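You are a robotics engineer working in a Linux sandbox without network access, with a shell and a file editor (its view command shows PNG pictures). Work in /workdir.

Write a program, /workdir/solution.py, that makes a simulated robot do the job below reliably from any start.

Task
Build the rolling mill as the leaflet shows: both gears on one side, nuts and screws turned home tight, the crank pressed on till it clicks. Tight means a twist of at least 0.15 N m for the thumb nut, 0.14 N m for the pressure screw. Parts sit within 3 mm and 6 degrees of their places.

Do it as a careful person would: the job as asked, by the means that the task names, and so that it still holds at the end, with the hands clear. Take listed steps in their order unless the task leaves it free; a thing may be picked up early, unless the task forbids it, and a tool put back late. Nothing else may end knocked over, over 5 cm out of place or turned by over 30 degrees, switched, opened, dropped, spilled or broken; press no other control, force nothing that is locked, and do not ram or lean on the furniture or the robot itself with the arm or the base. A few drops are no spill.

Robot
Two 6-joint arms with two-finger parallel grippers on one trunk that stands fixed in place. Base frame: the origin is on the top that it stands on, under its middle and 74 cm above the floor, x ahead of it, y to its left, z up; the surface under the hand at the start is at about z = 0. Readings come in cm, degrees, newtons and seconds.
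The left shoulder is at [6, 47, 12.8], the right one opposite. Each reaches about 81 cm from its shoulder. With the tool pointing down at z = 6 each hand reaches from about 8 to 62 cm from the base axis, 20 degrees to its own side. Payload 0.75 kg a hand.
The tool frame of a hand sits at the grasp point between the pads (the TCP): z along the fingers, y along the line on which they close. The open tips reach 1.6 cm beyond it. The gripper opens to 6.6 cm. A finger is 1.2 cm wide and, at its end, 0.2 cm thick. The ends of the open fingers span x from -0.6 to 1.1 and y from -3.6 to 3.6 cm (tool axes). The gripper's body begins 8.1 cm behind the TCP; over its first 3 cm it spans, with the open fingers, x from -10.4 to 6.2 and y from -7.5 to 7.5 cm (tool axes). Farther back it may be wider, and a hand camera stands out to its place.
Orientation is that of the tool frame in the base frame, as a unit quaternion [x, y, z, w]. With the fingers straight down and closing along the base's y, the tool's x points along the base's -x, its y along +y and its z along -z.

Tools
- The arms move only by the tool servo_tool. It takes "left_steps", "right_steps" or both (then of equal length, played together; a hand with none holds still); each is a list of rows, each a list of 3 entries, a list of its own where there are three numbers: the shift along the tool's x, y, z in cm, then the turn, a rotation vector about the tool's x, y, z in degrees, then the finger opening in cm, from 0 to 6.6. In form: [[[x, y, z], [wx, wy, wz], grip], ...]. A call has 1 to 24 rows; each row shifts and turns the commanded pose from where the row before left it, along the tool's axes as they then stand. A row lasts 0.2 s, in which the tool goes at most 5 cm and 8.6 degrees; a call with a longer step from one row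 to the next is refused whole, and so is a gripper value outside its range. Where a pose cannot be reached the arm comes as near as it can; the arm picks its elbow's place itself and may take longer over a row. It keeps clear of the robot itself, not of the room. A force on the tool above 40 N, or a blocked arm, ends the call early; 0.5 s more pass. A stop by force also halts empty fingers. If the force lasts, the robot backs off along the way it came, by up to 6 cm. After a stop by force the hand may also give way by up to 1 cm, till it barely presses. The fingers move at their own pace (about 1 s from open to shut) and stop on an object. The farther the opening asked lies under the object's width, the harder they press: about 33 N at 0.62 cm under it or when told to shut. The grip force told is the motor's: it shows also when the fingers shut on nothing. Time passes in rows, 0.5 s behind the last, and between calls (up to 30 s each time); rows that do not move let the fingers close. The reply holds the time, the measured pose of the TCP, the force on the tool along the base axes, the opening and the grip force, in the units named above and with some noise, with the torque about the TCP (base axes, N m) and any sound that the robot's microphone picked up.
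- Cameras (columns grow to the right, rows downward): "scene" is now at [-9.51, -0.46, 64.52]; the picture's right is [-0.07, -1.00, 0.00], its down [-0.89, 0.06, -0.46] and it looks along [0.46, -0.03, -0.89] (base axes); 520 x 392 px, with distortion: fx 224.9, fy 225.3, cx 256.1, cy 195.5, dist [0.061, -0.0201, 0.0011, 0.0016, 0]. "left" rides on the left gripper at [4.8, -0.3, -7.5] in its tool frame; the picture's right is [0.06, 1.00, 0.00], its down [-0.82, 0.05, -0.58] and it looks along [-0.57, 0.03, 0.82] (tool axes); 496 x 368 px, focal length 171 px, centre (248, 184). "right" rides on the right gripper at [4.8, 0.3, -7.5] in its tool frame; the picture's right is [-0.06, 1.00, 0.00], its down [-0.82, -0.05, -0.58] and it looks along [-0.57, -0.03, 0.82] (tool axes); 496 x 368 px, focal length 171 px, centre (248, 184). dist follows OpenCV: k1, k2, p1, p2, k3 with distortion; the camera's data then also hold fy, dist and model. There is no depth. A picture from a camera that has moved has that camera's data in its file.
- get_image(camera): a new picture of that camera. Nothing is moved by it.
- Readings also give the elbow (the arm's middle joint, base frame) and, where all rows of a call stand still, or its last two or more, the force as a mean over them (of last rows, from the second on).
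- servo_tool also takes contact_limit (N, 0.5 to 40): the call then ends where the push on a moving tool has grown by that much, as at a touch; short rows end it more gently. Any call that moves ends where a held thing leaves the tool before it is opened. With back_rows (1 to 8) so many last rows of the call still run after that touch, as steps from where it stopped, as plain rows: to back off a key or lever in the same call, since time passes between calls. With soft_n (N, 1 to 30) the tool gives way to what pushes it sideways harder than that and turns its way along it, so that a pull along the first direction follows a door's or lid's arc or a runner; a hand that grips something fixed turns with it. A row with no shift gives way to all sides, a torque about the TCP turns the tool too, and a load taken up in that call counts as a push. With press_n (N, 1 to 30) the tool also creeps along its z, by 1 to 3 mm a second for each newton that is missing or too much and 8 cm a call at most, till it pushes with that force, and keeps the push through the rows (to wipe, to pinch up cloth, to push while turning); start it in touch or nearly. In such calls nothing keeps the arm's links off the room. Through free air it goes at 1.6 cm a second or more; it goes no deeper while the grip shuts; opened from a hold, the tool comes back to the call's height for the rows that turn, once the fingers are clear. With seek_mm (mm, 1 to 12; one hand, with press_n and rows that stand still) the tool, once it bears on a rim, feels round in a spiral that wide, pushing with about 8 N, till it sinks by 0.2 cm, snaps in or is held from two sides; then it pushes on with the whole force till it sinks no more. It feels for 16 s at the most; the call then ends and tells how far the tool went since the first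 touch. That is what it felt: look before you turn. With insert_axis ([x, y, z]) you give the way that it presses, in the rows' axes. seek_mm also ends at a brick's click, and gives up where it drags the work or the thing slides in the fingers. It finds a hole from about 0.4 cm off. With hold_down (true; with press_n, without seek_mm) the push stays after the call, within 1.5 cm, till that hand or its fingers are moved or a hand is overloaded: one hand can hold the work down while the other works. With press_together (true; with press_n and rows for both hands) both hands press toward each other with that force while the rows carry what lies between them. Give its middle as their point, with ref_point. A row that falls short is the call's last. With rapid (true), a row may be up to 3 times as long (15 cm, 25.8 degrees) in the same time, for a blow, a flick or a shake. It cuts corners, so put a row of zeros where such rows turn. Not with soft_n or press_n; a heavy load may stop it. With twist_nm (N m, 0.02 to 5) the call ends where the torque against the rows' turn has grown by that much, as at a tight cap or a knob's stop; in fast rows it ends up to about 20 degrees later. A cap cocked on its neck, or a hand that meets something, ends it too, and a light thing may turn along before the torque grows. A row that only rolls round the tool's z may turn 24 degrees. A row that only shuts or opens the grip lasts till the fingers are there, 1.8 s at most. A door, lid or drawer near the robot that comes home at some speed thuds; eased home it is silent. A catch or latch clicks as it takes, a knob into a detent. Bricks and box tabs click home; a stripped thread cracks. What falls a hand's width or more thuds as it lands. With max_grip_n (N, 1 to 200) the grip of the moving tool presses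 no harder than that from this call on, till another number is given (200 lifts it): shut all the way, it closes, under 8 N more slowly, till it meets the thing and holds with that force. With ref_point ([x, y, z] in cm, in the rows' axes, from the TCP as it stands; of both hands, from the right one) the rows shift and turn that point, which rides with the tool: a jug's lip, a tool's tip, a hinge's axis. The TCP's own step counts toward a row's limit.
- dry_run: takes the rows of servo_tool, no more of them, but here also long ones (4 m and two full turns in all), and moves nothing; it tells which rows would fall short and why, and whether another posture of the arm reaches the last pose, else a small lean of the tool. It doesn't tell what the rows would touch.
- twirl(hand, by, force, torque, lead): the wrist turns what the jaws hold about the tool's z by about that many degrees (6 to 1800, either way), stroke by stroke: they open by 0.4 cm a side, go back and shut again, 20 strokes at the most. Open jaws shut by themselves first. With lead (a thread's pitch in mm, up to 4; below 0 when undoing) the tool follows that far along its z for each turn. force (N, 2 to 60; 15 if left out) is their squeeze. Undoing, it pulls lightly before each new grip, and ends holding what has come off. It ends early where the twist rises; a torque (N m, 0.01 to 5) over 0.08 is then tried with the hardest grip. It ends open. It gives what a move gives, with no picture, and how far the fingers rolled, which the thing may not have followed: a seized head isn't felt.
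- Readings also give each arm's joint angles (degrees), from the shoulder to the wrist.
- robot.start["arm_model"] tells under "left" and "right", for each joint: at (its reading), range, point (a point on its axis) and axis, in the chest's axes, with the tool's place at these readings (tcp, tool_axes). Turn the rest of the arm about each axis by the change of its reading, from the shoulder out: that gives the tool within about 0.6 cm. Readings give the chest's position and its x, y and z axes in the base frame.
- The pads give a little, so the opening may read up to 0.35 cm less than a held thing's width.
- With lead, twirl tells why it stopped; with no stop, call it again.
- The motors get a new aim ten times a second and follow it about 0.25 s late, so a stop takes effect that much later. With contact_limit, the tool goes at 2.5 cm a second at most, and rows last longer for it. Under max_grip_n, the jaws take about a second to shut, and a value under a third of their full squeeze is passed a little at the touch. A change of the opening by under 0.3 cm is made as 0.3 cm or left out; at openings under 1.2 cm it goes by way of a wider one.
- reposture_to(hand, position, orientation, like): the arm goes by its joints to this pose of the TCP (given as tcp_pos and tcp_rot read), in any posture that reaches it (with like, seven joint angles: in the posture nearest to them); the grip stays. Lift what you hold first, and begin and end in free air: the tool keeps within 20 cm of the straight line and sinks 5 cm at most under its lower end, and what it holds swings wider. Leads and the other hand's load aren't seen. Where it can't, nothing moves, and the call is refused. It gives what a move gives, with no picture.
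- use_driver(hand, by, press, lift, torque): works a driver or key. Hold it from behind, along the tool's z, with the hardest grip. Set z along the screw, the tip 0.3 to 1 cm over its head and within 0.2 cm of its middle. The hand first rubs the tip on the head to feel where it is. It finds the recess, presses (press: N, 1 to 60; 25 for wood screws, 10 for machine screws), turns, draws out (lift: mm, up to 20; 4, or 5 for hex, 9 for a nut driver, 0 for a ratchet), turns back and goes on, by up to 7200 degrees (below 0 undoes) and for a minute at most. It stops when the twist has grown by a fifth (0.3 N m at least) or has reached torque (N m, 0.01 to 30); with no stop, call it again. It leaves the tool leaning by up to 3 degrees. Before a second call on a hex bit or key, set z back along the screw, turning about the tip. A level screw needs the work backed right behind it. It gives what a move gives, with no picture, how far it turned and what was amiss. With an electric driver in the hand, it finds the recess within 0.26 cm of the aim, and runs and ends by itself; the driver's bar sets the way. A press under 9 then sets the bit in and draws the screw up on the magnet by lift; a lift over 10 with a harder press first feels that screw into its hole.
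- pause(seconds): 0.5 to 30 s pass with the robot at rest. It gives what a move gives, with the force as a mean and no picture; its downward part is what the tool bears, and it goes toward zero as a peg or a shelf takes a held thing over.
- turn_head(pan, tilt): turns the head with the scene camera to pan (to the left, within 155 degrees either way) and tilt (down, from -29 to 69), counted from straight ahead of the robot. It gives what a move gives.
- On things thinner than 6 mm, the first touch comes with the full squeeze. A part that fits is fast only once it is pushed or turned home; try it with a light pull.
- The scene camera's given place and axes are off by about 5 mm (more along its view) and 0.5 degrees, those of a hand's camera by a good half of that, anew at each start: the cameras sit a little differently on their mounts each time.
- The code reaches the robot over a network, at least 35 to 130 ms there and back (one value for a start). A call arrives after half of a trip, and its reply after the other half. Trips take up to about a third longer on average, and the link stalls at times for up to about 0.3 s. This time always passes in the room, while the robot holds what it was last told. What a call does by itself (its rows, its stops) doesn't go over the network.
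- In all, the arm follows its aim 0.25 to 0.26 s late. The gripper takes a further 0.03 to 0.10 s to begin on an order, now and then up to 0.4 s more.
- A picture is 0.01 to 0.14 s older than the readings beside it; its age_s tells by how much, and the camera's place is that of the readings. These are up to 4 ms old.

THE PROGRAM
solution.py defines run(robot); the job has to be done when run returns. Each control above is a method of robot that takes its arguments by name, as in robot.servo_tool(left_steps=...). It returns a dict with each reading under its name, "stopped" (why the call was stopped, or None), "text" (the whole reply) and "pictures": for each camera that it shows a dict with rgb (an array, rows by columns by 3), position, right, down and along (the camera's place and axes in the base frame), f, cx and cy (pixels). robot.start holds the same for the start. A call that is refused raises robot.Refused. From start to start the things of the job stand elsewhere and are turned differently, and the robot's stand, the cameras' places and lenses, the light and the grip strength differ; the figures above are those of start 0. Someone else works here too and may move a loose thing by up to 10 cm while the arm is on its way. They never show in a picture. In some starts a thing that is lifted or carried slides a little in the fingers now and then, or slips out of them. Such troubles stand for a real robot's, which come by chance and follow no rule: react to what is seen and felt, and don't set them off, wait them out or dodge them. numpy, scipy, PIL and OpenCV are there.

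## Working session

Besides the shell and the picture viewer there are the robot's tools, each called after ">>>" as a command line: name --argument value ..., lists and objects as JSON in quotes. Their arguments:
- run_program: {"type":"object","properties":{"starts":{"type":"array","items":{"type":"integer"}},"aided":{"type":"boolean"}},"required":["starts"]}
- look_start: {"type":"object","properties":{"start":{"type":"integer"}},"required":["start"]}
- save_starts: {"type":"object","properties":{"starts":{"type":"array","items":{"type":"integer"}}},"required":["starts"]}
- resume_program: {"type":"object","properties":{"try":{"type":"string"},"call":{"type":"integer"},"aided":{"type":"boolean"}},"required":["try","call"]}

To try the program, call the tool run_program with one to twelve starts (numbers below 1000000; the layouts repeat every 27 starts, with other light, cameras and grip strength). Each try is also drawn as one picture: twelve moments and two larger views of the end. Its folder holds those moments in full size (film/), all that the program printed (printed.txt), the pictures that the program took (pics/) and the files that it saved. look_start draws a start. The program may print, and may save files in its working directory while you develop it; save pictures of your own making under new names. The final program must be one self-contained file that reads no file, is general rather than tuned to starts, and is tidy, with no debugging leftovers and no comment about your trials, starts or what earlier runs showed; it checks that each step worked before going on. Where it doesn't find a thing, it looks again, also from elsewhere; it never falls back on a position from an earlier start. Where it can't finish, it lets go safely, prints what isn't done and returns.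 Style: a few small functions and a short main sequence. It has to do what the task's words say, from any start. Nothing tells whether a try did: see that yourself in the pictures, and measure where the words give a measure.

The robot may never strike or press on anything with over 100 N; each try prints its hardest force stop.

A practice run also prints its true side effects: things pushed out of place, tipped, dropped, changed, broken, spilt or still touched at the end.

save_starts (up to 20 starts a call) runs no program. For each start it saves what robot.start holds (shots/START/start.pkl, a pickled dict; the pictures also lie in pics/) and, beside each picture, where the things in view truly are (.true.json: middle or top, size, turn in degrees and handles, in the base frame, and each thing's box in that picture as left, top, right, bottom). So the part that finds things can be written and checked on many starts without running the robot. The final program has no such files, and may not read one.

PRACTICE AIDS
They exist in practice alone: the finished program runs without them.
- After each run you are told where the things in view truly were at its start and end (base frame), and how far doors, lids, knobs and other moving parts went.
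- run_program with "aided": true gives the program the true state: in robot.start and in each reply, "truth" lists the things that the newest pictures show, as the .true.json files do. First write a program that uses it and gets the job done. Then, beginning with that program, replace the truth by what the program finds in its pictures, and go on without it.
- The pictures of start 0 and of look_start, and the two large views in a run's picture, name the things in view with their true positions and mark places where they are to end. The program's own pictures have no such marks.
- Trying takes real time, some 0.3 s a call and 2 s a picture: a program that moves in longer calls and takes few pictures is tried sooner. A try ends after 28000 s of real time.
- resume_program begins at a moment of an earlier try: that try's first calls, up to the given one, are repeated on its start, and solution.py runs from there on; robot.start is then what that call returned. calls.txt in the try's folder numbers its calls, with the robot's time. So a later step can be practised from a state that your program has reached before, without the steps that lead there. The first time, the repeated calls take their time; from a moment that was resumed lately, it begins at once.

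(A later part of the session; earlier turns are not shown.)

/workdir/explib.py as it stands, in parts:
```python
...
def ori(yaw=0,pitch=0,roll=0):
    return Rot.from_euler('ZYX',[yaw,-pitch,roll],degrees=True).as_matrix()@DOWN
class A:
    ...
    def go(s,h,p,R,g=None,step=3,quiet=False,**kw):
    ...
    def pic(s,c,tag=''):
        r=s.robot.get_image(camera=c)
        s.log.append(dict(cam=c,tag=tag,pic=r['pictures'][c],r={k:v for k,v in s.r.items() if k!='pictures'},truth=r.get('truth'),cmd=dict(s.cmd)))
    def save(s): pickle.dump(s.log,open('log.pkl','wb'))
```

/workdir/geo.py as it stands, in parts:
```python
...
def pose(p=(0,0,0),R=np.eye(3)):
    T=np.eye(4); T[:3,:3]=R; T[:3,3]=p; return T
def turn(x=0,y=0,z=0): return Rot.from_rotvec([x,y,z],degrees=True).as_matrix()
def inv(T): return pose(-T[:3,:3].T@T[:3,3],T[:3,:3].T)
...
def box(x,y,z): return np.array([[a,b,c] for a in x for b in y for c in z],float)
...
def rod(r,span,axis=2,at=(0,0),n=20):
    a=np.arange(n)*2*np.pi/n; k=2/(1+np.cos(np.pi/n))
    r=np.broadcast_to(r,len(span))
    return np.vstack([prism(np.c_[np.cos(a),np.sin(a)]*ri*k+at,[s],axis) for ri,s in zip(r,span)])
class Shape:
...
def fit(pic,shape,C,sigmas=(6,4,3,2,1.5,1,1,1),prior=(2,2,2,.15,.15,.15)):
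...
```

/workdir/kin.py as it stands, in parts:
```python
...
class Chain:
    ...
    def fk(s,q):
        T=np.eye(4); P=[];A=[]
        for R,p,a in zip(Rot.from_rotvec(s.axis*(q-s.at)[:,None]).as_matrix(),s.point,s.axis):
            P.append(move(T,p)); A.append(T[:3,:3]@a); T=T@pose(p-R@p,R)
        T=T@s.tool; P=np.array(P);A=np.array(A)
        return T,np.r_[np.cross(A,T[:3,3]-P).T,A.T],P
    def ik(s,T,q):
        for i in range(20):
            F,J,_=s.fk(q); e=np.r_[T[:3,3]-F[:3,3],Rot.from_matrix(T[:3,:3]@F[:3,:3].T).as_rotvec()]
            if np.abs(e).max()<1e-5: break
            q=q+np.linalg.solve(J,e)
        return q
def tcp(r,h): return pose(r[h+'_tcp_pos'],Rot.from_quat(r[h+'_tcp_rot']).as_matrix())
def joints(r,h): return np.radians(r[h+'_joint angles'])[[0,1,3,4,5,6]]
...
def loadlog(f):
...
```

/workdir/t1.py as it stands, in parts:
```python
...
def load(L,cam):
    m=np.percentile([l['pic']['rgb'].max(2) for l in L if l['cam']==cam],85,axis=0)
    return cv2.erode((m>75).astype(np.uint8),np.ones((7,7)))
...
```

View /workdir/v/a.png

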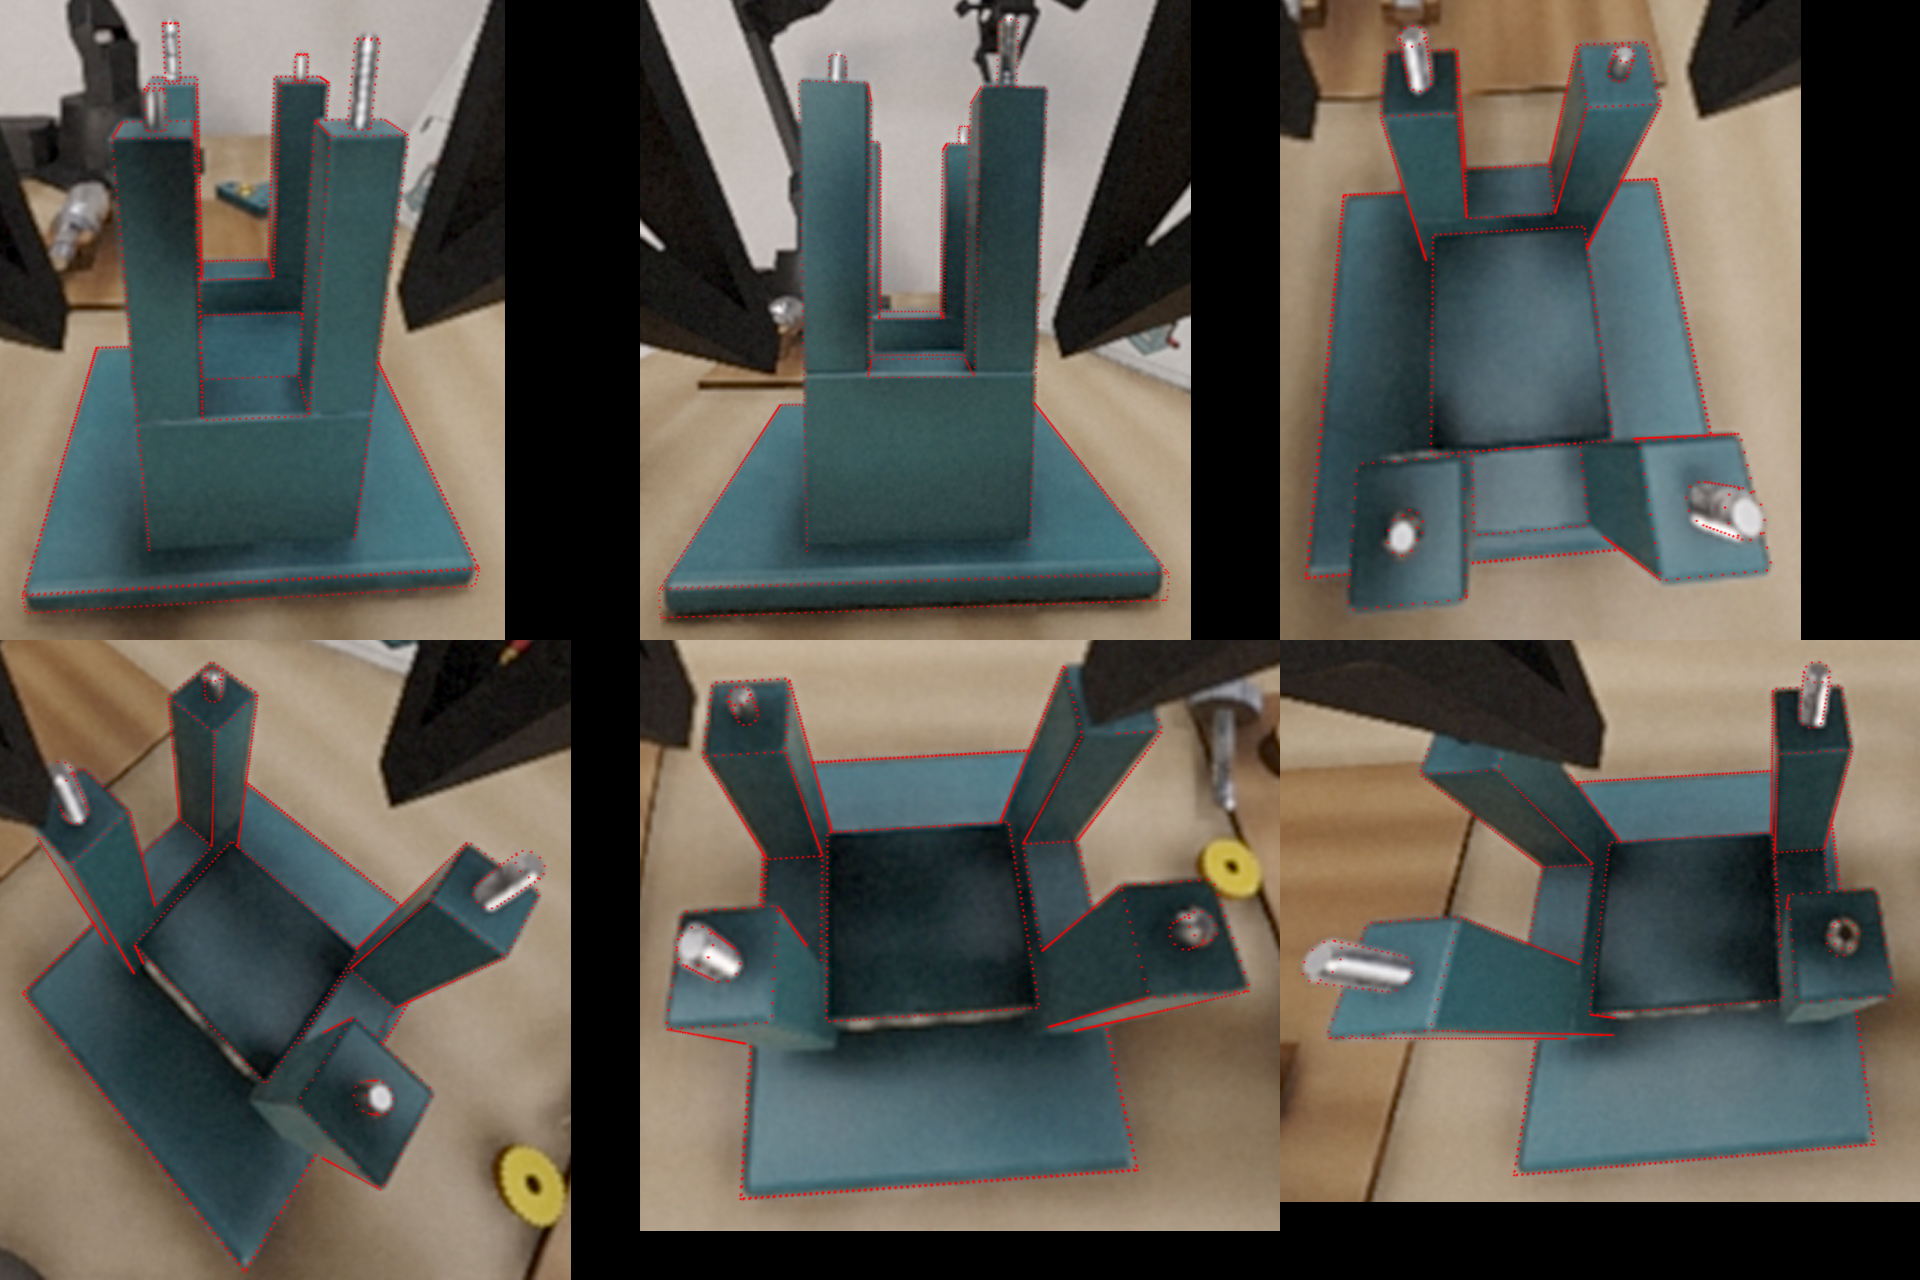

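```bash
cd /workdir; cat >> kin.py <<'E'
def plate(bx,by,hb,r):
    return np.vstack([box([-bx+e,bx-e],[-by+e,by-e],[z]) for z,e in ((0,r),(.29*r,.29*r),(r,0),(hb-r,0),(hb-.29*r,.29*r),(hb,r))])
def frame(hb=1.2,wx=3.58,sx=1.62,yo=5.37,yi=3.43,hs=6.9,hp=15.6,hd=16.6,ht=17.8,rs=.3,rd=.25,hc=5.,xo=3.,bx=7.5,by=6.6,r=.25,px=2.6,py=4.4):
    S=[plate(bx,by,hb,r),box([-xo,xo],[-yi,yi],[hb,hc])]
    for b in (-1,1):
        S.append(box([-wx,wx],[b*yi,b*yo],[hb,hs]))
        for a in (-1,1):
            S.append(box([a*sx,a*wx],[b*yi,b*yo],[hs,hp]))
            S.append(rod(rs if a!=b else rd,[hp,ht if a!=b else hd],2,(a*px,b*py),10))
    return S
E
cat > t7.py <<'E'
from kin import *; import pickle
np.set_printoptions(suppress=True,linewidth=200,precision=2)
st,L=loadlog('runs/006_start2/log.pkl'); ch=Chain(st,'right'); sh=Shape(frame(),.25); F=pose([17.5,2,0]); E=None
N=pose([4.76,.28,-7.52],turn(-26.86,-28.5,90.24))
for n,l in enumerate([l for l in L if l['tag'] in('step','pause')]):
    p=l['p']
    if E is None: C=max((fit(p,sh,pose(np.random.randn(3)*.5*(k>0))@inv(p.T)@F,(10,8,6,5,4,3,2,2,1.5,1)) for k in range(10)),key=lambda r:r[1])[0]
    else: C=inv(E@p.read)@F
    C,q,_=fit(p,sh,C,(3,2,1.5,1,1,1)); E=F@inv(C)@inv(p.read)
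    T=F@inv(C)@inv(l['M']); R=p.read@inv(N); q0=joints(l['r'],'right'); qr=ch.ik(R,q0); qt=ch.ik(T,q0)
    if n%2==0: print(n,round(q,2),R[:3,3],T[:3,3]-R[:3,3],Rot.from_matrix(T[:3,:3]@R[:3,:3].T).as_rotvec(degrees=True),np.degrees(qr),np.degrees(qt-qr))
E
time python3 t7.py
```

```text
0 0.7 [17.68 -1.82 19.04] [ 0.01  0.83 -0.24] [-0.07 -4.57  1.52] [75.65 23.07 65.16 -0.26 93.37 75.45] [ 2.1   1.02 -1.03 -4.46 -0.95  0.48]
2 0.69 [17.96 -1.87 19.06] [ 0.01  0.8  -0.27] [-0.07 -4.57  1.54] [75.3  23.07 65.12 -0.27 93.35 75.36] [ 2.1   0.92 -0.83 -4.45 -1.08  0.48]
4 0.7 [18.27 -1.95 19.1 ] [ 0.01  0.81 -0.25] [-0.17 -4.58  1.51] [74.9  23.02 65.13 -0.26 93.3  74.93] [ 2.12  0.98 -0.94 -4.48 -0.96  0.51]
6 0.72 [18.65 -2.03 19.14] [ 0.02  0.79 -0.24] [-0.23 -4.56  1.46] [74.43 23.03 65.02 -0.27 93.35 74.43] [ 2.11  0.98 -0.97 -4.46 -0.9   0.54]
8 0.69 [18.6  -2.02 19.16] [ 0.02  0.82 -0.23] [-0.26 -4.56  1.47] [74.48 22.92 65.16 -0.26 93.2  74.47] [ 2.12  1.07 -1.13 -4.47 -0.8   0.53]
10 0.71 [18.22 -1.91 19.18] [ 0.02  0.79 -0.25] [-0.16 -4.58  1.51] [74.98 22.92 65.14 -0.27 93.19 74.95] [ 2.11  0.96 -0.91 -4.47 -0.97  0.49]
12 0.7 [17.75 -1.93 19.03] [-0.    0.81 -0.23] [-0.15 -4.61  1.57] [75.53 22.8  65.6  -0.26 93.12 75.5 ] [ 2.15  1.01 -1.03 -4.51 -0.89  0.49]
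14 0.68 [17.36 -1.92 19.04] [ 0.02  0.81 -0.25] [-0.04 -4.56  1.59] [75.99 22.61 65.89 -0.26 93.05 75.97] [ 2.09  0.98 -0.95 -4.44 -0.99  0.42]
16 0.66 [16.98 -1.91 18.96] [ 0.01  0.82 -0.23] [-0.06 -4.64  1.67] [76.45 22.41 66.36 -0.27 92.76 76.43] [ 2.14  1.02 -1.03 -4.53 -0.91  0.41]
18 0.65 [16.57 -1.91 18.94] [ 0.01  0.8  -0.22] [ 0.06 -4.63  1.75] [76.94 22.22 66.7  -0.26 92.62 76.95] [ 2.11  0.9  -0.87 -4.51 -1.04  0.32]
20 0.63 [16.77 -1.95 18.97] [-0.    0.8  -0.23] [ 0.04 -4.67  1.73] [76.71 22.17 66.71 -0.28 92.6  76.75] [ 2.15  0.89 -0.83 -4.55 -1.06  0.38]
22 0.67 [17.14 -2.05 19.02] [ 0.01  0.81 -0.23] [-0.04 -4.66  1.66] [76.22 22.13 66.68 -0.26 92.62 76.24] [ 2.15  0.95 -0.93 -4.55 -0.99  0.44]
24 0.68 [17.47 -2.02 19.2 ] [ 0.02  0.8  -0.26] [-0.02 -4.57  1.59] [75.84 22.1  66.37 -0.27 92.62 75.87] [ 2.09  0.92 -0.83 -4.45 -1.09  0.43]
26 0.68 [17.53 -1.71 19.87] [ 0.02  0.8  -0.26] [-0.05 -4.57  1.45] [75.85 22.19 64.94 -0.27 93.08 75.89] [ 2.09  0.95 -0.85 -4.47 -1.06  0.46]
28 0.7 [17.62 -1.39 19.9 ] [ 0.01  0.83 -0.21] [-0.08 -4.57  1.43] [75.84 22.98 63.65 -0.25 93.6  75.87] [ 2.1   1.05 -1.12 -4.47 -0.87  0.44]
30 0.71 [17.66 -0.98 19.9 ] [ 0.02  0.81 -0.25] [-0.04 -4.57  1.37] [75.92 23.93 62.14 -0.26 94.12 75.94] [ 2.06  0.99 -0.97 -4.47 -0.99  0.42]
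32 0.68 [17.58 -1.19 19.4 ] [-0.01  0.82 -0.23] [-0.05 -4.57  1.46] [75.95 24.01 62.99 -0.25 94.03 75.94] [ 2.1   1.02 -1.06 -4.47 -0.91  0.43]
34 0.7 [17.57 -1.45 18.98] [ 0.    0.85 -0.26] [-0.1  -4.58  1.5 ] [75.89 23.82 64.09 -0.27 93.68 75.89] [ 2.11  1.11 -1.15 -4.47 -0.87  0.48]
36 0.7 [17.6  -1.87 18.95] [ 0.02  0.83 -0.25] [-0.03 -4.59  1.57] [75.73 22.86 65.66 -0.27 93.   75.74] [ 2.1   0.99 -0.96 -4.47 -1.02  0.46]
38 0.69 [17.59 -2.22 18.99] [ 0.02  0.79 -0.25] [-0.07 -4.64  1.65] [75.63 22.07 66.82 -0.25 92.62 75.66] [ 2.14  0.9  -0.81 -4.52 -1.07  0.45]
40 0.71 [17.54 -2.65 19.11] [ 0.05  0.81 -0.22] [-0.15 -4.63  1.65] [75.55 21.07 68.14 -0.25 92.27 75.57] [ 2.13  1.02 -1.03 -4.53 -0.88  0.46]
42 0.72 [17.5  -3.02 19.13] [ 0.05  0.8  -0.23] [-0.14 -4.62  1.71] [75.49 20.25 69.36 -0.25 91.86 75.52] [ 2.14  0.96 -0.91 -4.52 -0.97  0.44]
44 0.73 [17.53 -2.92 19.31] [ 0.04  0.81 -0.21] [-0.15 -4.62  1.69] [75.48 20.2  69.11 -0.26 91.8  75.5 ] [ 2.14  0.99 -0.99 -4.52 -0.91  0.44]
46 0.72 [17.61 -2.58 19.94] [ 0.04  0.81 -0.25] [-0.08 -4.6   1.59] [75.49 20.31 67.71 -0.26 92.17 75.51] [ 2.12  0.94 -0.82 -4.5  -1.09  0.43]
48 0.72 [17.68 -2.21 19.96] [ 0.03  0.8  -0.27] [-0.08 -4.57  1.57] [75.52 21.16 66.37 -0.26 92.66 75.56] [ 2.1   0.93 -0.8  -4.46 -1.1   0.39]
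50 0.69 [17.69 -2.15 20.24] [ 0.03  0.8  -0.25] [-0.04 -4.55  1.51] [75.53 21.33 65.58 -0.26 93.28 75.55] [ 2.08  0.91 -0.8  -4.44 -1.11  0.38]
52 0.68 [17.67 -2.12 20.64] [ 0.06  0.82 -0.29] [-0.06 -4.54  1.43] [75.56 21.45 64.62 -0.25 94.13 75.56] [ 2.05  0.98 -0.85 -4.44 -1.11  0.37]
54 0.71 [17.66 -2.18 20.88] [ 0.04  0.83 -0.23] [-0.12 -4.57  1.38] [75.56 21.43 64.2  -0.25 94.69 75.56] [ 2.1   1.06 -1.08 -4.49 -0.9   0.41]
56 0.68 [17.63 -2.16 20.88] [ 0.05  0.82 -0.27] [-0.05 -4.55  1.36] [75.6  21.44 64.18 -0.25 94.66 75.59] [ 2.07  0.97 -0.87 -4.45 -1.09  0.41]
58 0.7 [17.63 -2.02 20.6 ] [ 0.05  0.8  -0.29] [-0.04 -4.56  1.44] [75.64 21.53 64.57 -0.25 93.98 75.65] [ 2.06  0.92 -0.75 -4.46 -1.17  0.38]
60 0.69 [17.64 -2.05 20.13] [ 0.02  0.8  -0.28] [ 0.   -4.56  1.51] [75.62 21.54 65.46 -0.26 93.25 75.63] [ 2.09  0.86 -0.67 -4.44 -1.23  0.4 ]
62 0.68 [17.63 -2.06 19.66] [ 0.04  0.81 -0.28] [ 0.02 -4.56  1.6 ] [75.63 21.52 66.4  -0.24 92.38 75.61] [ 2.07  0.89 -0.71 -4.44 -1.23  0.37]
64 0.68 [17.62 -2.   19.28] [ 0.05  0.79 -0.27] [-0.03 -4.55  1.58] [75.66 21.56 67.05 -0.25 91.62 75.63] [ 2.05  0.9  -0.75 -4.44 -1.15  0.42]
66 0.66 [17.62 -2.04 18.71] [ 0.04  0.79 -0.26] [-0.03 -4.54  1.67] [75.65 21.59 68.1  -0.25 90.71 75.64] [ 2.05  0.9  -0.77 -4.42 -1.12  0.41]
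68 0.67 [17.6  -2.13 18.7 ] [ 0.03  0.81 -0.22] [-0.14 -4.6   1.67] [75.64 21.57 68.14 -0.23 90.93 75.62] [ 2.11  1.01 -1.03 -4.51 -0.88  0.46]
70 0.66 [17.61 -2.14 19.18] [ 0.02  0.8  -0.24] [-0.04 -4.63  1.67] [75.63 21.57 67.23 -0.25 91.86 75.62] [ 2.13  0.9  -0.81 -4.51 -1.1   0.41]
72 0.67 [17.62 -2.12 19.61] [ 0.04  0.8  -0.3 ] [ 0.05 -4.51  1.61] [75.62 21.57 66.41 -0.26 92.56 75.61] [ 2.05  0.84 -0.61 -4.38 -1.3   0.35]
74 0.68 [17.61 -2.08 19.67] [ 0.05  0.79 -0.28] [-0.01 -4.52  1.58] [75.64 21.6  66.26 -0.26 92.61 75.64] [ 2.04  0.89 -0.71 -4.4  -1.19  0.36]
real	0m4.095s
user	0m3.881s
sys	0m0.304s
```

```bash
cd /workdir
cat > e3.py <<'E'
def run(robot):
    a=A(robot); a.log.append({k:v for k,v in robot.start.items() if k!='pictures'})
    a.go('left',[32,42,30],ori(0,0))
    a.go('right',[30,-35,28],ori(0,0))
    rng=np.random.default_rng(1)
    for h,s in (('right',-1),('left',1)):
        P=[]
        for i in range(14): P.append(([rng.uniform(13,22),2+s*rng.uniform(-5,8),rng.uniform(22,25)],(-s*rng.uniform(-20,120),rng.uniform(-8,12),rng.uniform(-8,8))))
        P.append(([20,s*16,25],(-s*90,0,0)))
        for i in range(14):
            x=rng.uniform(12,26); y=s*rng.uniform(16,30 if s<0 else 24); yaw=np.degrees(np.arctan2(2-y,17.5-x))+rng.uniform(-8,8)
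            P.append(([x,y,rng.uniform(9,16)],(yaw,rng.uniform(-5,15) if s<0 else rng.uniform(-5,5),rng.uniform(-10,10))))
        P.append(([18,s*18,16],(-s*90,0,0)))
        for i in range(6): P.append(([rng.uniform(16,20),2+s*rng.uniform(10,13),rng.uniform(12,16)],(-s*90,10+i*10,rng.uniform(-10,10))))
        P.append(([20,s*16,27],(-s*90,0,0)))
        for p,o in P:
            a.go(h,p,ori(*o),quiet=True); a.r=robot.pause(seconds=.5); a.pic(h,'cal')
            if np.linalg.norm(np.array(a.r[h+'_tcp_pos'])-p)>1.5: print(p,o,a.r[h+'_tcp_pos'],a.r['stopped'])
        a.go(h,[30,s*35,28],ori(0,0))
    if robot.start['left_tcp_pos'][1]<10:
        h='right'; ch=Chain(robot.start,h); J=[]
        for p in ([17.5,2,23],[14,-24,12]):
            a.go(h,p,ori(0,0)); C=mk(*a.cmd[h]); q=ch.ik(C,joints(a.r,h))
            for j in range(6):
                for s in [1]*10+[-1]*20+[1]*10:
                    q=q.copy(); q[j]+=np.radians(s*(.25 if j in(1,2) else .12)); T=ch.fk(q)[0]
                    a.go(h,T[:3,3],T[:3,:3],quiet=True); J.append((j,q,{k:v for k,v in a.r.items() if k!='pictures'}))
        pickle.dump(J,open('J.pkl','wb'))
    a.save()
E
(cat geo.py; sed 1d kin.py; echo 'mk=pose'; sed 's/pose(/rpose(/g' explib.py; cat e3.py) > solution.py
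```

```text
(no output)
```

>>> run_program --starts '[2,5]'

```text
start 2: the program ran to its end; ended at 613 s after 708 calls; force stops 0; side effects: none; picture: runs/007_start2/film.png
truly, at the start (base frame, cm): bronze bearing middle [2.9, -12.8, 2.5], turned 92.0 degrees; bronze bearing middle [5.0, -23.0, 2.5], turned -90.0 degrees; bronze bearing middle [5.7, -32.9, 2.5], turned 96.0 degrees; bronze bearing middle [14.5, -13.7, 2.5], turned -52.0 degrees; pressure block middle [11.8, -23.0, 1.9], turned -90.0 degrees; pressure block middle [11.8, -29.8, 1.9], turned -90.0 degrees; drive roller middle [3.0, 25.7, 2.9], turned -84.0 degrees; top roller middle [9.6, 25.7, 2.9], turned -85.0 degrees; mill bridge middle [20.4, 31.4, 1.7], turned 37.0 degrees; thumb nut middle [24.8, -11.2, 0.7], turned 67.0 degrees; pressure screw middle [24.0, -15.8, 3.8], turned 90.0 degrees; thumb nut middle [17.9, -21.0, 1.5], turned 90.0 degrees; pressure screw middle [24.0, -22.2, 3.8], turned 90.0 degrees; mill crank middle [21.5, -29.2, 2.0], turned 0.0 degrees; mill frame middle [17.5, 2.0, 8.9], turned -90.0 degrees; rolling mill leaflet middle [45.5, -4.7, 13.3], turned -104.0 degrees
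truly, at the end (base frame, cm): bronze bearing middle [2.9, -12.8, 2.5], turned 92.0 degrees; bronze bearing middle [5.0, -23.0, 2.5], turned -90.0 degrees; bronze bearing middle [5.7, -32.9, 2.5], turned 96.0 degrees; bronze bearing middle [14.5, -13.7, 2.5], turned -52.0 degrees; pressure block middle [11.8, -23.0, 1.9], turned -90.0 degrees; pressure block middle [11.8, -29.8, 1.9], turned -90.0 degrees; drive roller middle [3.0, 25.7, 2.9], turned -84.0 degrees; top roller middle [9.6, 25.7, 2.9], turned -85.0 degrees; mill bridge middle [20.4, 31.4, 1.7], turned 37.0 degrees; thumb nut middle [24.8, -11.2, 0.7], turned 67.0 degrees; pressure screw middle [24.0, -15.8, 3.8], turned 90.0 degrees; thumb nut middle [17.9, -21.0, 1.5], turned 90.0 degrees; pressure screw middle [24.0, -22.2, 3.8], turned 90.0 degrees; mill crank middle [21.5, -29.2, 2.0], turned 0.0 degrees; fittings board middle [14.5, -23.0, 1.5], turned -90.0 degrees; mill frame middle [17.5, 2.0, 8.9], turned -90.0 degrees
086061998673) [16.41, -28.82, 11.9] None
[13.536285296093755, -18.845381617223552, 11.198937269216115] (np.float64(75.77473385402551), 1.2609571763987537, 1.5339943250590409) [10.82, -19.51, 11.44] None
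[25.603659658676566, -26.845297888932247, 14.31487950377706] (np.float64(110.35006529959755), 6.939754610475129, 8.353845143418255) [21.66, -28.73, 14.41] None
[21.65482217625913, -23.004990030316193, 12.419144589598666] (np.float64(92.66740001918542), -0.7433800931933128, -7.346074049064255) [18.31, -24.31, 12.93] None
[19.08490891541122, -26.991194096357425, 14.381402319364165] (np.float64(89.84927010113896), 5.512590463245083, -7.019039532585749) [15.46, -27.89, 14.7] None
[25.5095484157163, -21.622907134439245, 14.928988594436108] (np.float64(105.45341530008874), -2.5107933496904034, 4.671809221474067) [22.16, -23.71, 15.16] None
[14.629546395916556, -21.494884864176154, 14.888595948846708] (np.float64(78.74488872518626), 2.8014910387972343, 9.493856257645785) [11.65, -22.06, 15.12] None
[20.753660781811494, -25.710719685840814, 11.162777393529138] (np.float64(97.04113745481945), 2.9111284210485744, 8.818683753238034) [17.13, -26.89, 11.6] None
[18, -18, 16] (90, 0, 0) [15.34, -19.08, 16.06] None
[16.80481280289866, -10.964656703660637, 15.033223448015274] (90, 10, -2.804261470147795) [15.07, -12.16, 15.07] None
[18.566054358022413, -9.142944617879262, 13.52597173055968] (90, 20, 0.07605900389059173) [16.99, -10.23, 13.31] None
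[16.06689128654151, -9.48071467983019, 15.886393653787552] (90, 30, -4.290695424288431) [14.42, -10.25, 15.54] None
[18.99287183630645, -9.328366670211485, 12.837124170471142] (90, 40, 8.10005141636259) [17.22, -10.49, 13.14] None
[16.06730913872085, -8.910526779798532, 15.99610352929575] (90, 50, -4.75706407620021) [14.65, -9.86, 15.67] None
[19.39617808743709, -9.817049445967113, 15.224142830108494] (90, 60, 2.6063551088695647) [15.46, -10.22, 15.47] None
[20, -16, 27] (90, 0, 0) [14.82, -14.75, 28.35] None
right [ 30. -35.  28.] err [-8.91  0.36  4.11] [ -7.35  -1.84 -10.45] [45.5, -25.4, 0.0, 97.0, -6.5, 112.8, 53.6] [2.0, 2.5, 2.5] 6.6
left [30. 35. 28.] err [-0.14  0.16 -0.2 ] [-0.8  -0.11 -0.34] [25.9, -17.1, 0.0, 98.4, 0.7, 98.4, 25.5] [4.5, -2.0, 2.5] 6.6
right [17.5  2.  23. ] err [-1.55  0.6  -1.5 ] [ -8.38  -2.07 -11.02] [79.7, 47.9, 0.0, 17.0, -3.2, 123.2, 89.1] [-1.2, -4.1, -2.5] 6.6
right [ 14. -24.  12.] err [-5.99  0.31  1.49] [ -7.81  -2.41 -11.14] [86.8, -15.2, 0.0, 124.8, -2.0, 78.4, 98.5] [0.6, 4.3, 0.5] 6.6

start 5: the program ran to its end; ended at 203 s after 226 calls; force stops 0; side effects: none; picture: runs/007_start5/film.png
truly, at the start (base frame, cm): bronze bearing middle [-0.4, -18.4, 2.1], turned -140.0 degrees; bronze bearing middle [5.0, -23.0, 2.5], turned -90.0 degrees; bronze bearing middle [5.0, -29.8, 2.5], turned -90.0 degrees; bronze bearing middle [8.9, -11.0, 2.1], turned -77.0 degrees; pressure block middle [11.8, -23.0, 1.9], turned -90.0 degrees; pressure block middle [10.6, -35.3, 1.3], turned -130.0 degrees; drive roller middle [3.8, 24.7, 2.9], turned -57.0 degrees; top roller middle [10.3, 25.5, 2.9], turned -62.0 degrees; mill bridge middle [19.3, 24.6, 1.7], turned -91.0 degrees; thumb nut middle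 [6.4, -18.2, 1.5], turned 49.0 degrees; pressure screw middle [24.0, -15.8, 3.8], turned 90.0 degrees; thumb nut middle [9.9, -30.1, 1.5], turned 91.0 degrees; pressure screw middle [25.5, -20.8, 2.3], turned -160.0 degrees; mill crank middle [21.5, -29.3, 2.0], turned 0.0 degrees; rolling mill leaflet middle [44.7, -6.5, 13.3], turned -82.0 degrees; fittings board middle [14.5, -23.0, 1.5], turned -90.0 degrees
truly, at the end (base frame, cm): bronze bearing middle [-0.4, -18.4, 2.1], turned -140.0 degrees; bronze bearing middle [5.0, -23.0, 2.5], turned -90.0 degrees; bronze bearing middle [5.0, -29.8, 2.5], turned -90.0 degrees; bronze bearing middle [8.9, -11.0, 2.1], turned -77.0 degrees; pressure block middle [11.8, -23.0, 1.9], turned -90.0 degrees; pressure block middle [10.6, -35.3, 1.3], turned -130.0 degrees; drive roller middle [3.8, 24.7, 2.9], turned -57.0 degrees; top roller middle [10.3, 25.5, 2.9], turned -62.0 degrees; mill bridge middle [19.3, 24.6, 1.7], turned -91.0 degrees; thumb nut middle [6.4, -18.2, 1.5], turned 49.0 degrees; pressure screw middle [24.0, -15.8, 3.8], turned 90.0 degrees; thumb nut middle [9.9, -30.1, 1.5], turned 91.0 degrees; pressure screw middle [25.5, -20.8, 2.3], turned -160.0 degrees; mill crank middle [21.5, -29.3, 2.0], turned 0.0 degrees; roller board middle [12.3, 24.7, 1.6], turned -91.0 degrees; fittings board middle [14.5, -23.0, 1.5], turned -90.0 degrees
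385793369113, -6.074062297704932) [20.85, -26.64, 11.34] None
[25.94597666166079, -19.40501650028858, 9.512330506736761] (np.float64(107.64304589295917), 0.15606237993473115, 5.262570650881065) [23.3, -21.26, 9.38] None
[21.770509989563138, -17.801424972440373, 11.94644976232224] (np.float64(100.19020810430271), 8.299684927239214, -0.8814207391250228) [19.56, -19.11, 11.65] None
[20.21125657555744, -27.75558445052519, 11.555050844559913] (np.float64(98.82985356289323), 3.9679261868896845, -2.6460086061998673) [16.9, -28.54, 11.7] None
[13.536285296093755, -18.845381617223552, 11.198937269216115] (np.float64(75.77473385402551), 1.2609571763987537, 1.5339943250590409) [11.27, -19.63, 11.22] None
[25.603659658676566, -26.845297888932247, 14.31487950377706] (np.float64(110.35006529959755), 6.939754610475129, 8.353845143418255) [22.0, -28.67, 14.44] None
[21.65482217625913, -23.004990030316193, 12.419144589598666] (np.float64(92.66740001918542), -0.7433800931933128, -7.346074049064255) [18.77, -24.33, 12.7] None
[19.08490891541122, -26.991194096357425, 14.381402319364165] (np.float64(89.84927010113896), 5.512590463245083, -7.019039532585749) [15.86, -27.85, 14.58] None
[25.5095484157163, -21.622907134439245, 14.928988594436108] (np.float64(105.45341530008874), -2.5107933496904034, 4.671809221474067) [22.63, -23.41, 14.98] None
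[14.629546395916556, -21.494884864176154, 14.888595948846708] (np.float64(78.74488872518626), 2.8014910387972343, 9.493856257645785) [12.08, -22.02, 14.92] None
[20.753660781811494, -25.710719685840814, 11.162777393529138] (np.float64(97.04113745481945), 2.9111284210485744, 8.818683753238034) [17.6, -26.97, 11.61] None
[18, -18, 16] (90, 0, 0) [15.58, -19.17, 15.91] None
[16.80481280289866, -10.964656703660637, 15.033223448015274] (90, 10, -2.804261470147795) [15.24, -12.19, 14.84] None
[18.566054358022413, -9.142944617879262, 13.52597173055968] (90, 20, 0.07605900389059173) [17.25, -10.0, 13.65] None
[18.99287183630645, -9.328366670211485, 12.837124170471142] (90, 40, 8.10005141636259) [17.65, -10.32, 13.07] None
[19.39617808743709, -9.817049445967113, 15.224142830108494] (90, 60, 2.6063551088695647) [15.11, -9.67, 15.42] None
[20, -16, 27] (90, 0, 0) [13.96, -13.95, 28.35] None
right [ 30. -35.  28.] err [-9.98  1.48  5.19] [ -9.53  -3.22 -10.8 ] [51.9, -24.0, 0.0, 94.1, -8.7, 116.0, 59.3] [1.9, 2.9, 3.3] 6.59
left [30. 35. 28.] err [ 0.06 -0.24 -0.1 ] [ 0.46  0.   -0.57] [27.2, -16.1, 0.0, 97.3, -0.4, 99.0, 26.6] [1.4, -2.3, 0.0] 6.59
```

```bash
cd /workdir; cat > t8.py <<'E'
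from kin import *; import pickle
np.set_printoptions(suppress=True,linewidth=200,precision=2)
L=pickle.load(open('runs/007_start2/log.pkl','rb'))
for l in L[1:38]:
    h=l['cam']; C=pose(*l['cmd'][h]); T=tcp(l['r'],h)
    print(C[:3,3],T[:3,3]-C[:3,3],Rot.from_matrix(T[:3,:3]@C[:3,:3].T).as_rotvec(degrees=True),l['r'][h+'_joint angles'])
J=pickle.load(open('runs/007_start2/J.pkl','rb'))
print(J[5][2]['text'])
for k in range(0,len(J),40):
    j=J[k][0]; print('joint',j)
    c=np.degrees([x[1][j] for x in J[k:k+40]]); m=np.degrees([joints(x[2],'right')[j] for x in J[k:k+40]])
    print(' '.join('%.1f'%v for v in m-m[0]), '| cmd range %.2f'%(c.max()-c.min()))
E
python3 t8.py
```

```text
[17.61 -5.36 22.43] [-0.12 -0.02 -0.16] [-0.34 -0.22 -0.24] [75.7, 15.1, 0.0, 71.1, -2.4, 94.8, -37.2]
[20.45  1.68 23.65] [ 0.14 -0.   -0.1 ] [-0.31 -0.1  -0.04] [76.2, 35.6, 0.0, 35.6, -7.7, 108.5, 89.9]
[15.97 -3.25 22.91] [ 0.33  0.33 -1.05] [-1.26 -0.41 -0.61] [76.4, 24.4, 0.0, 57.9, 1.0, 104.2, 33.7]
[14.83  3.59 24.25] [-0.   -0.19 -0.4 ] [-0.76 -0.09  0.12] [79.2, 29.0, 0.0, 46.4, 2.1, 97.8, 60.1]
[21.65 -2.42 23.62] [ 0.35  0.18 -1.09] [-1.27 -0.04 -0.38] [67.0, 23.2, 0.0, 58.6, 8.1, 96.8, 50.0]
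[17.64  5.49 23.87] [ 0.51 -0.86 -0.21] [-1.11  0.25 -7.52] [74.1, 46.3, 0.0, 15.4, 8.0, 115.9, -3.7]
[13.36  0.13 23.38] [-0.21 -0.07 -1.15] [-2.15  0.36 -6.92] [83.7, 22.5, 0.0, 60.0, -5.6, 95.0, 100.9]
[18.34  3.62 24.52] [ 0.21 -1.14 -0.27] [-1.01 -0.02 -7.2 ] [74.9, 33.9, 0.0, 37.1, 2.3, 106.1, 31.5]
[14.33 -3.66 24.05] [-0.61 -0.06 -0.93] [-2.24  0.34 -7.57] [77.9, 21.7, 0.0, 59.9, 4.6, 105.2, -3.6]
[14.72  5.94 24.57] [ 0.47 -0.56 -0.31] [-1.62  0.22 -7.59] [79.3, 35.8, 0.0, 33.9, 1.8, 102.6, -13.1]
[15.47  6.91 23.94] [ 0.62 -0.6  -0.24] [-1.3   0.26 -7.19] [80.9, 42.2, 0.0, 23.2, -4.6, 107.6, 5.8]
[14.94 -1.31 24.42] [-0.22 -0.05 -1.11] [-2.13  0.34 -7.45] [80.2, 28.3, 0.0, 48.6, -2.6, 109.5, -28.1]
[21.05  1.5  23.77] [-0.36 -1.41 -0.45] [-1.74  0.42 -6.85] [75.2, 26.0, 0.0, 52.6, -6.3, 97.4, 97.1]
[20.44 -4.51 23.98] [-0.87 -0.85 -0.99] [-1.91  0.63 -7.44] [75.7, 18.5, 0.0, 65.1, -8.3, 100.0, 67.7]
[ 20. -16.  25.] [-2.24 -0.9  -0.17] [-1.62  0.49 -7.22] [68.7, -5.7, 0.0, 92.8, 0.0, 94.6, -14.2]
[ 23.64 -16.88  10.15] [-2.72 -1.61  0.65] [-0.61  0.25 -7.37] [63.0, -4.5, 0.0, 119.0, -1.1, 61.9, -42.4]
[ 21.68 -18.5    9.04] [-2.65 -1.35  0.23] [-0.81  0.37 -7.11] [65.2, -4.5, 0.0, 122.2, -1.4, 62.3, -27.1]
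[ 13.48 -24.86  14.08] [-3.44 -0.15  0.2 ] [-0.87  0.15 -7.02] [81.9, -28.2, 0.0, 133.6, -2.7, 67.8, 10.2]
[ 24.14 -24.85  11.39] [-3.8  -1.99  0.3 ] [-1.27  0.47 -7.43] [54.8, -21.6, 0.0, 133.9, -0.3, 60.6, -46.3]
[ 25.95 -19.41   9.51] [-3.18 -2.11  0.23] [-0.78  0.22 -7.21] [54.3, -1.4, 0.0, 117.8, 3.8, 68.3, -47.6]
[ 21.77 -17.8   11.95] [-2.68 -1.54 -0.03] [-1.6   1.02 -7.21] [62.2, -9.5, 0.0, 122.3, 4.2, 61.5, -32.4]
[ 20.21 -27.76  11.56] [-3.8  -1.06  0.34] [-0.62  0.27 -7.2 ] [60.5, -27.7, 0.0, 137.8, -0.3, 65.8, -31.0]
[ 13.54 -18.85  11.2 ] [-2.72 -0.66  0.24] [-0.79  0.04 -6.88] [79.2, -10.9, 0.0, 124.5, 1.3, 65.8, 9.7]
[ 25.6  -26.85  14.31] [-3.94 -1.88  0.1 ] [-0.84  0.51 -7.22] [41.3, -16.8, 0.0, 124.7, 10.0, 77.4, -65.0]
[ 21.65 -23.    12.42] [-3.34 -1.31  0.51] [-0.37  0.25 -6.88] [67.0, -16.5, 0.0, 127.0, -7.7, 68.5, -16.2]
[ 19.08 -26.99  14.38] [-3.62 -0.9   0.32] [-1.    0.21 -7.04] [68.9, -30.3, 0.0, 134.2, -5.9, 70.1, -12.0]
[ 25.51 -21.62  14.93] [-3.35 -2.09  0.23] [-0.75  0.12 -7.29] [54.3, -8.3, 0.0, 114.4, 1.4, 79.8, -44.1]
[ 14.63 -21.49  14.89] [-2.98 -0.57  0.23] [-1.48  0.3  -6.82] [69.9, -18.3, 0.0, 124.4, 9.8, 73.2, -5.0]
[ 20.75 -25.71  11.16] [-3.62 -1.18  0.44] [-0.42  0.33 -7.14] [53.4, -17.9, 0.0, 131.2, 9.3, 70.4, -40.2]
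[ 18. -18.  16.] [-2.66 -1.08  0.06] [-0.81  0.16 -7.29] [71.6, -10.0, 0.0, 114.2, 0.0, 76.7, -11.1]
[ 16.8  -10.96  15.03] [-1.73 -1.2   0.04] [-1.53  0.35 -7.33] [76.3, -3.4, 0.0, 109.5, -1.8, 65.3, -5.5]
[18.57 -9.14 13.53] [-1.58 -1.09 -0.22] [-1.57  0.17 -6.98] [71.4, -3.4, 0.0, 114.5, 4.8, 50.9, -14.0]
[16.07 -9.48 15.89] [-1.65 -0.77 -0.35] [-1.99  0.68 -7.15] [77.9, -11.0, 0.0, 121.0, -2.2, 41.9, -2.5]
[18.99 -9.33 12.84] [-1.77 -1.16  0.3 ] [-0.91  0.23 -7.04] [62.2, -9.7, 0.0, 129.4, 41.3, 32.5, -53.6]
[16.07 -8.91 16.  ] [-1.42 -0.95 -0.33] [-1.66  0.09 -7.21] [77.3, -17.2, 0.0, 135.7, -3.0, 13.1, -0.8]
[19.4  -9.82 15.22] [-3.94 -0.4   0.25] [ -8.44  -1.85 -10.91] [72.1, -17.6, 0.0, 138.4, 40.7, 10.2, -46.8]
[ 20. -16.  27.] [-5.18  1.25  1.35] [ -7.8   -2.27 -11.05] [76.6, 1.0, 0.0, 78.6, -3.5, 107.8, -3.1]
t: 222.7
left_tcp_pos: [29.8, 35.22, 27.78]
left_tcp_rot: [0.003, 1.0, -0.006, 0.0]
left_force: [2.3, -1.4, 0.6]
left_moment: [-0.01, -0.06, -0.01]
left_opening: 6.6
left_grip_force: 0.1
left_joint angles: [25.9, -17.3, 0.0, 98.6, 0.7, 98.4, 25.5]
left_elbow: [3.09, 48.4, 43.19]
right_tcp_pos: [15.44, 2.87, 21.49]
right_tcp_rot: [0.09, 0.993, -0.07, 0.02]
right_force: [-0.1, -0.1, 0.7]
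right_moment: [-0.19, 0.08, 0.01]
right_opening: 6.6
right_grip_force: 0.1
right_joint angles: [80.4, 50.6, 0.0, 11.5, -3.5, 125.7, 88.9]
right_elbow: [10.5, -20.4, 27.19]
right joints allow a turn about the tool's z of: [0.0, 0.0]
chest position: [0.01, -0.01, 12.81]
chest axes: [[1.0, 0.0, 0.0], [0.0, 1.0, 0.0], [0.0, 0.0, 1.0]]
head pan, tilt: [7.6, 60.8]
joint 0
0.0 0.1 0.1 0.3 0.3 0.6 0.6 0.8 0.8 0.9 1.0 1.0 1.0 0.7 0.7 0.6 0.5 0.4 0.3 0.2 0.0 -0.1 -0.2 -0.2 -0.4 -0.4 -0.8 -0.8 -0.9 -1.0 -1.0 -1.0 -0.9 -0.8 -0.7 -0.6 -0.5 -0.3 -0.3 -0.1 | cmd range 2.40
joint 1
0.0 0.0 0.6 -0.2 -0.1 0.2 0.2 -0.2 -0.8 -0.8 -0.8 -0.7 -0.2 0.3 0.3 0.8 0.9 0.4 0.5 1.9 2.4 2.1 1.8 1.6 1.3 1.0 0.8 0.7 0.6 0.4 0.2 0.0 -1.0 -1.9 -2.6 -2.6 -3.0 -3.5 -3.5 -3.4 | cmd range 5.00
joint 2
0.0 2.3 2.8 2.8 4.6 6.1 6.2 7.1 7.8 8.3 8.4 7.3 6.6 5.4 3.8 3.7 3.5 0.7 3.1 0.1 -2.5 -5.0 -5.8 -5.7 -4.1 -6.8 -8.1 -8.8 -5.6 -7.4 -3.6 -3.5 -0.8 1.1 1.2 2.4 2.4 5.3 5.1 5.3 | cmd range 5.00
joint 3
0.0 0.0 0.4 0.4 0.4 0.4 0.7 0.8 0.8 1.3 1.3 1.2 1.2 1.1 0.7 0.7 0.7 0.4 0.4 0.1 0.0 0.0 0.0 -0.5 -0.5 -0.5 -0.5 -0.5 -0.9 -0.9 -0.9 -0.9 -0.9 -0.9 -0.9 -0.9 -0.4 -0.4 -0.4 -0.4 | cmd range 2.40
joint 4
0.0 -0.2 0.4 0.6 0.6 1.9 1.5 1.3 1.5 1.6 1.6 1.6 2.0 2.0 0.6 0.5 0.5 1.0 1.0 1.0 0.5 0.5 0.5 -0.7 -0.7 -0.7 -0.2 -0.2 0.0 0.0 -0.5 -0.5 -0.2 -0.2 -0.4 0.2 0.3 0.2 0.3 0.5 | cmd range 2.40
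joint 5
0.0 0.0 0.3 0.3 0.3 0.3 0.6 0.6 0.9 0.9 0.9 0.9 0.9 0.9 0.7 0.6 0.6 0.6 0.6 0.2 0.2 0.2 -0.3 -0.3 -0.3 -0.6 -0.7 -0.7 -1.0 -1.0 -1.0 -1.0 -1.0 -0.6 -0.6 -0.6 -0.6 -0.4 -0.4 -0.3 | cmd range 2.40
joint 0
0.0 0.1 0.2 0.4 0.4 0.8 0.9 1.1 1.2 1.2 1.2 1.2 1.0 1.0 1.0 0.8 0.8 0.8 0.6 0.6 0.6 0.5 0.5 0.3 -0.2 -0.3 -0.5 -0.5 -0.5 -0.5 -0.5 -0.5 -0.5 -0.5 -0.4 -0.2 -0.2 -0.1 0.3 0.3 | cmd range 2.40
joint 1
0.0 0.1 0.1 0.7 0.8 1.2 1.2 1.5 1.6 1.7 2.0 2.0 2.0 2.0 1.8 1.8 1.7 1.2 1.2 1.1 0.7 0.4 0.3 0.0 0.0 -0.2 -0.7 -1.0 -1.0 -1.0 -1.1 -1.1 -1.1 -1.1 -1.1 -1.1 -0.6 -0.5 -0.1 0.0 | cmd range 5.00
joint 2
0.0 0.2 0.7 0.8 1.1 1.1 1.4 1.8 2.1 2.4 2.4 2.4 2.1 2.1 1.6 1.3 1.0 0.7 0.6 0.3 0.0 -0.3 -0.5 -0.9 -1.1 -1.2 -1.7 -2.0 -2.2 -2.4 -2.4 -2.4 -2.1 -1.8 -1.7 -1.3 -1.0 -0.7 -0.7 -0.4 | cmd range 5.00
joint 3
0.0 0.1 0.1 0.2 0.3 0.3 0.3 0.4 0.6 0.6 0.6 0.6 0.6 0.6 0.4 0.4 0.4 0.4 0.4 0.2 0.2 -0.1 -0.1 -0.4 -0.4 -0.4 -0.7 -0.7 -0.7 -1.0 -1.0 -1.0 -1.0 -0.9 -0.9 -0.9 -0.9 -0.2 -0.2 -0.2 | cmd range 2.40
joint 4
0.0 0.0 -0.1 -0.1 0.1 0.1 0.3 0.3 0.3 0.3 0.3 0.3 0.3 0.3 0.2 0.2 0.2 0.2 0.0 -0.1 -0.1 -0.4 -0.4 -0.6 -0.6 -0.6 -0.7 -0.7 -0.8 -0.9 -0.9 -0.9 -0.9 -0.9 -0.9 -0.7 -0.7 -0.7 -0.7 -0.7 | cmd range 2.40
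joint 5
0.0 0.2 0.2 0.2 0.9 0.9 0.9 0.9 0.9 1.1 1.1 1.1 1.1 1.1 1.1 1.0 1.0 1.0 0.4 0.4 0.4 0.4 0.4 -0.2 -0.2 -0.2 -0.2 -0.7 -0.7 -0.7 -0.7 -0.7 -0.8 -0.3 -0.3 -0.3 -0.3 -0.3 -0.3 -0.3 | cmd range 2.40
```

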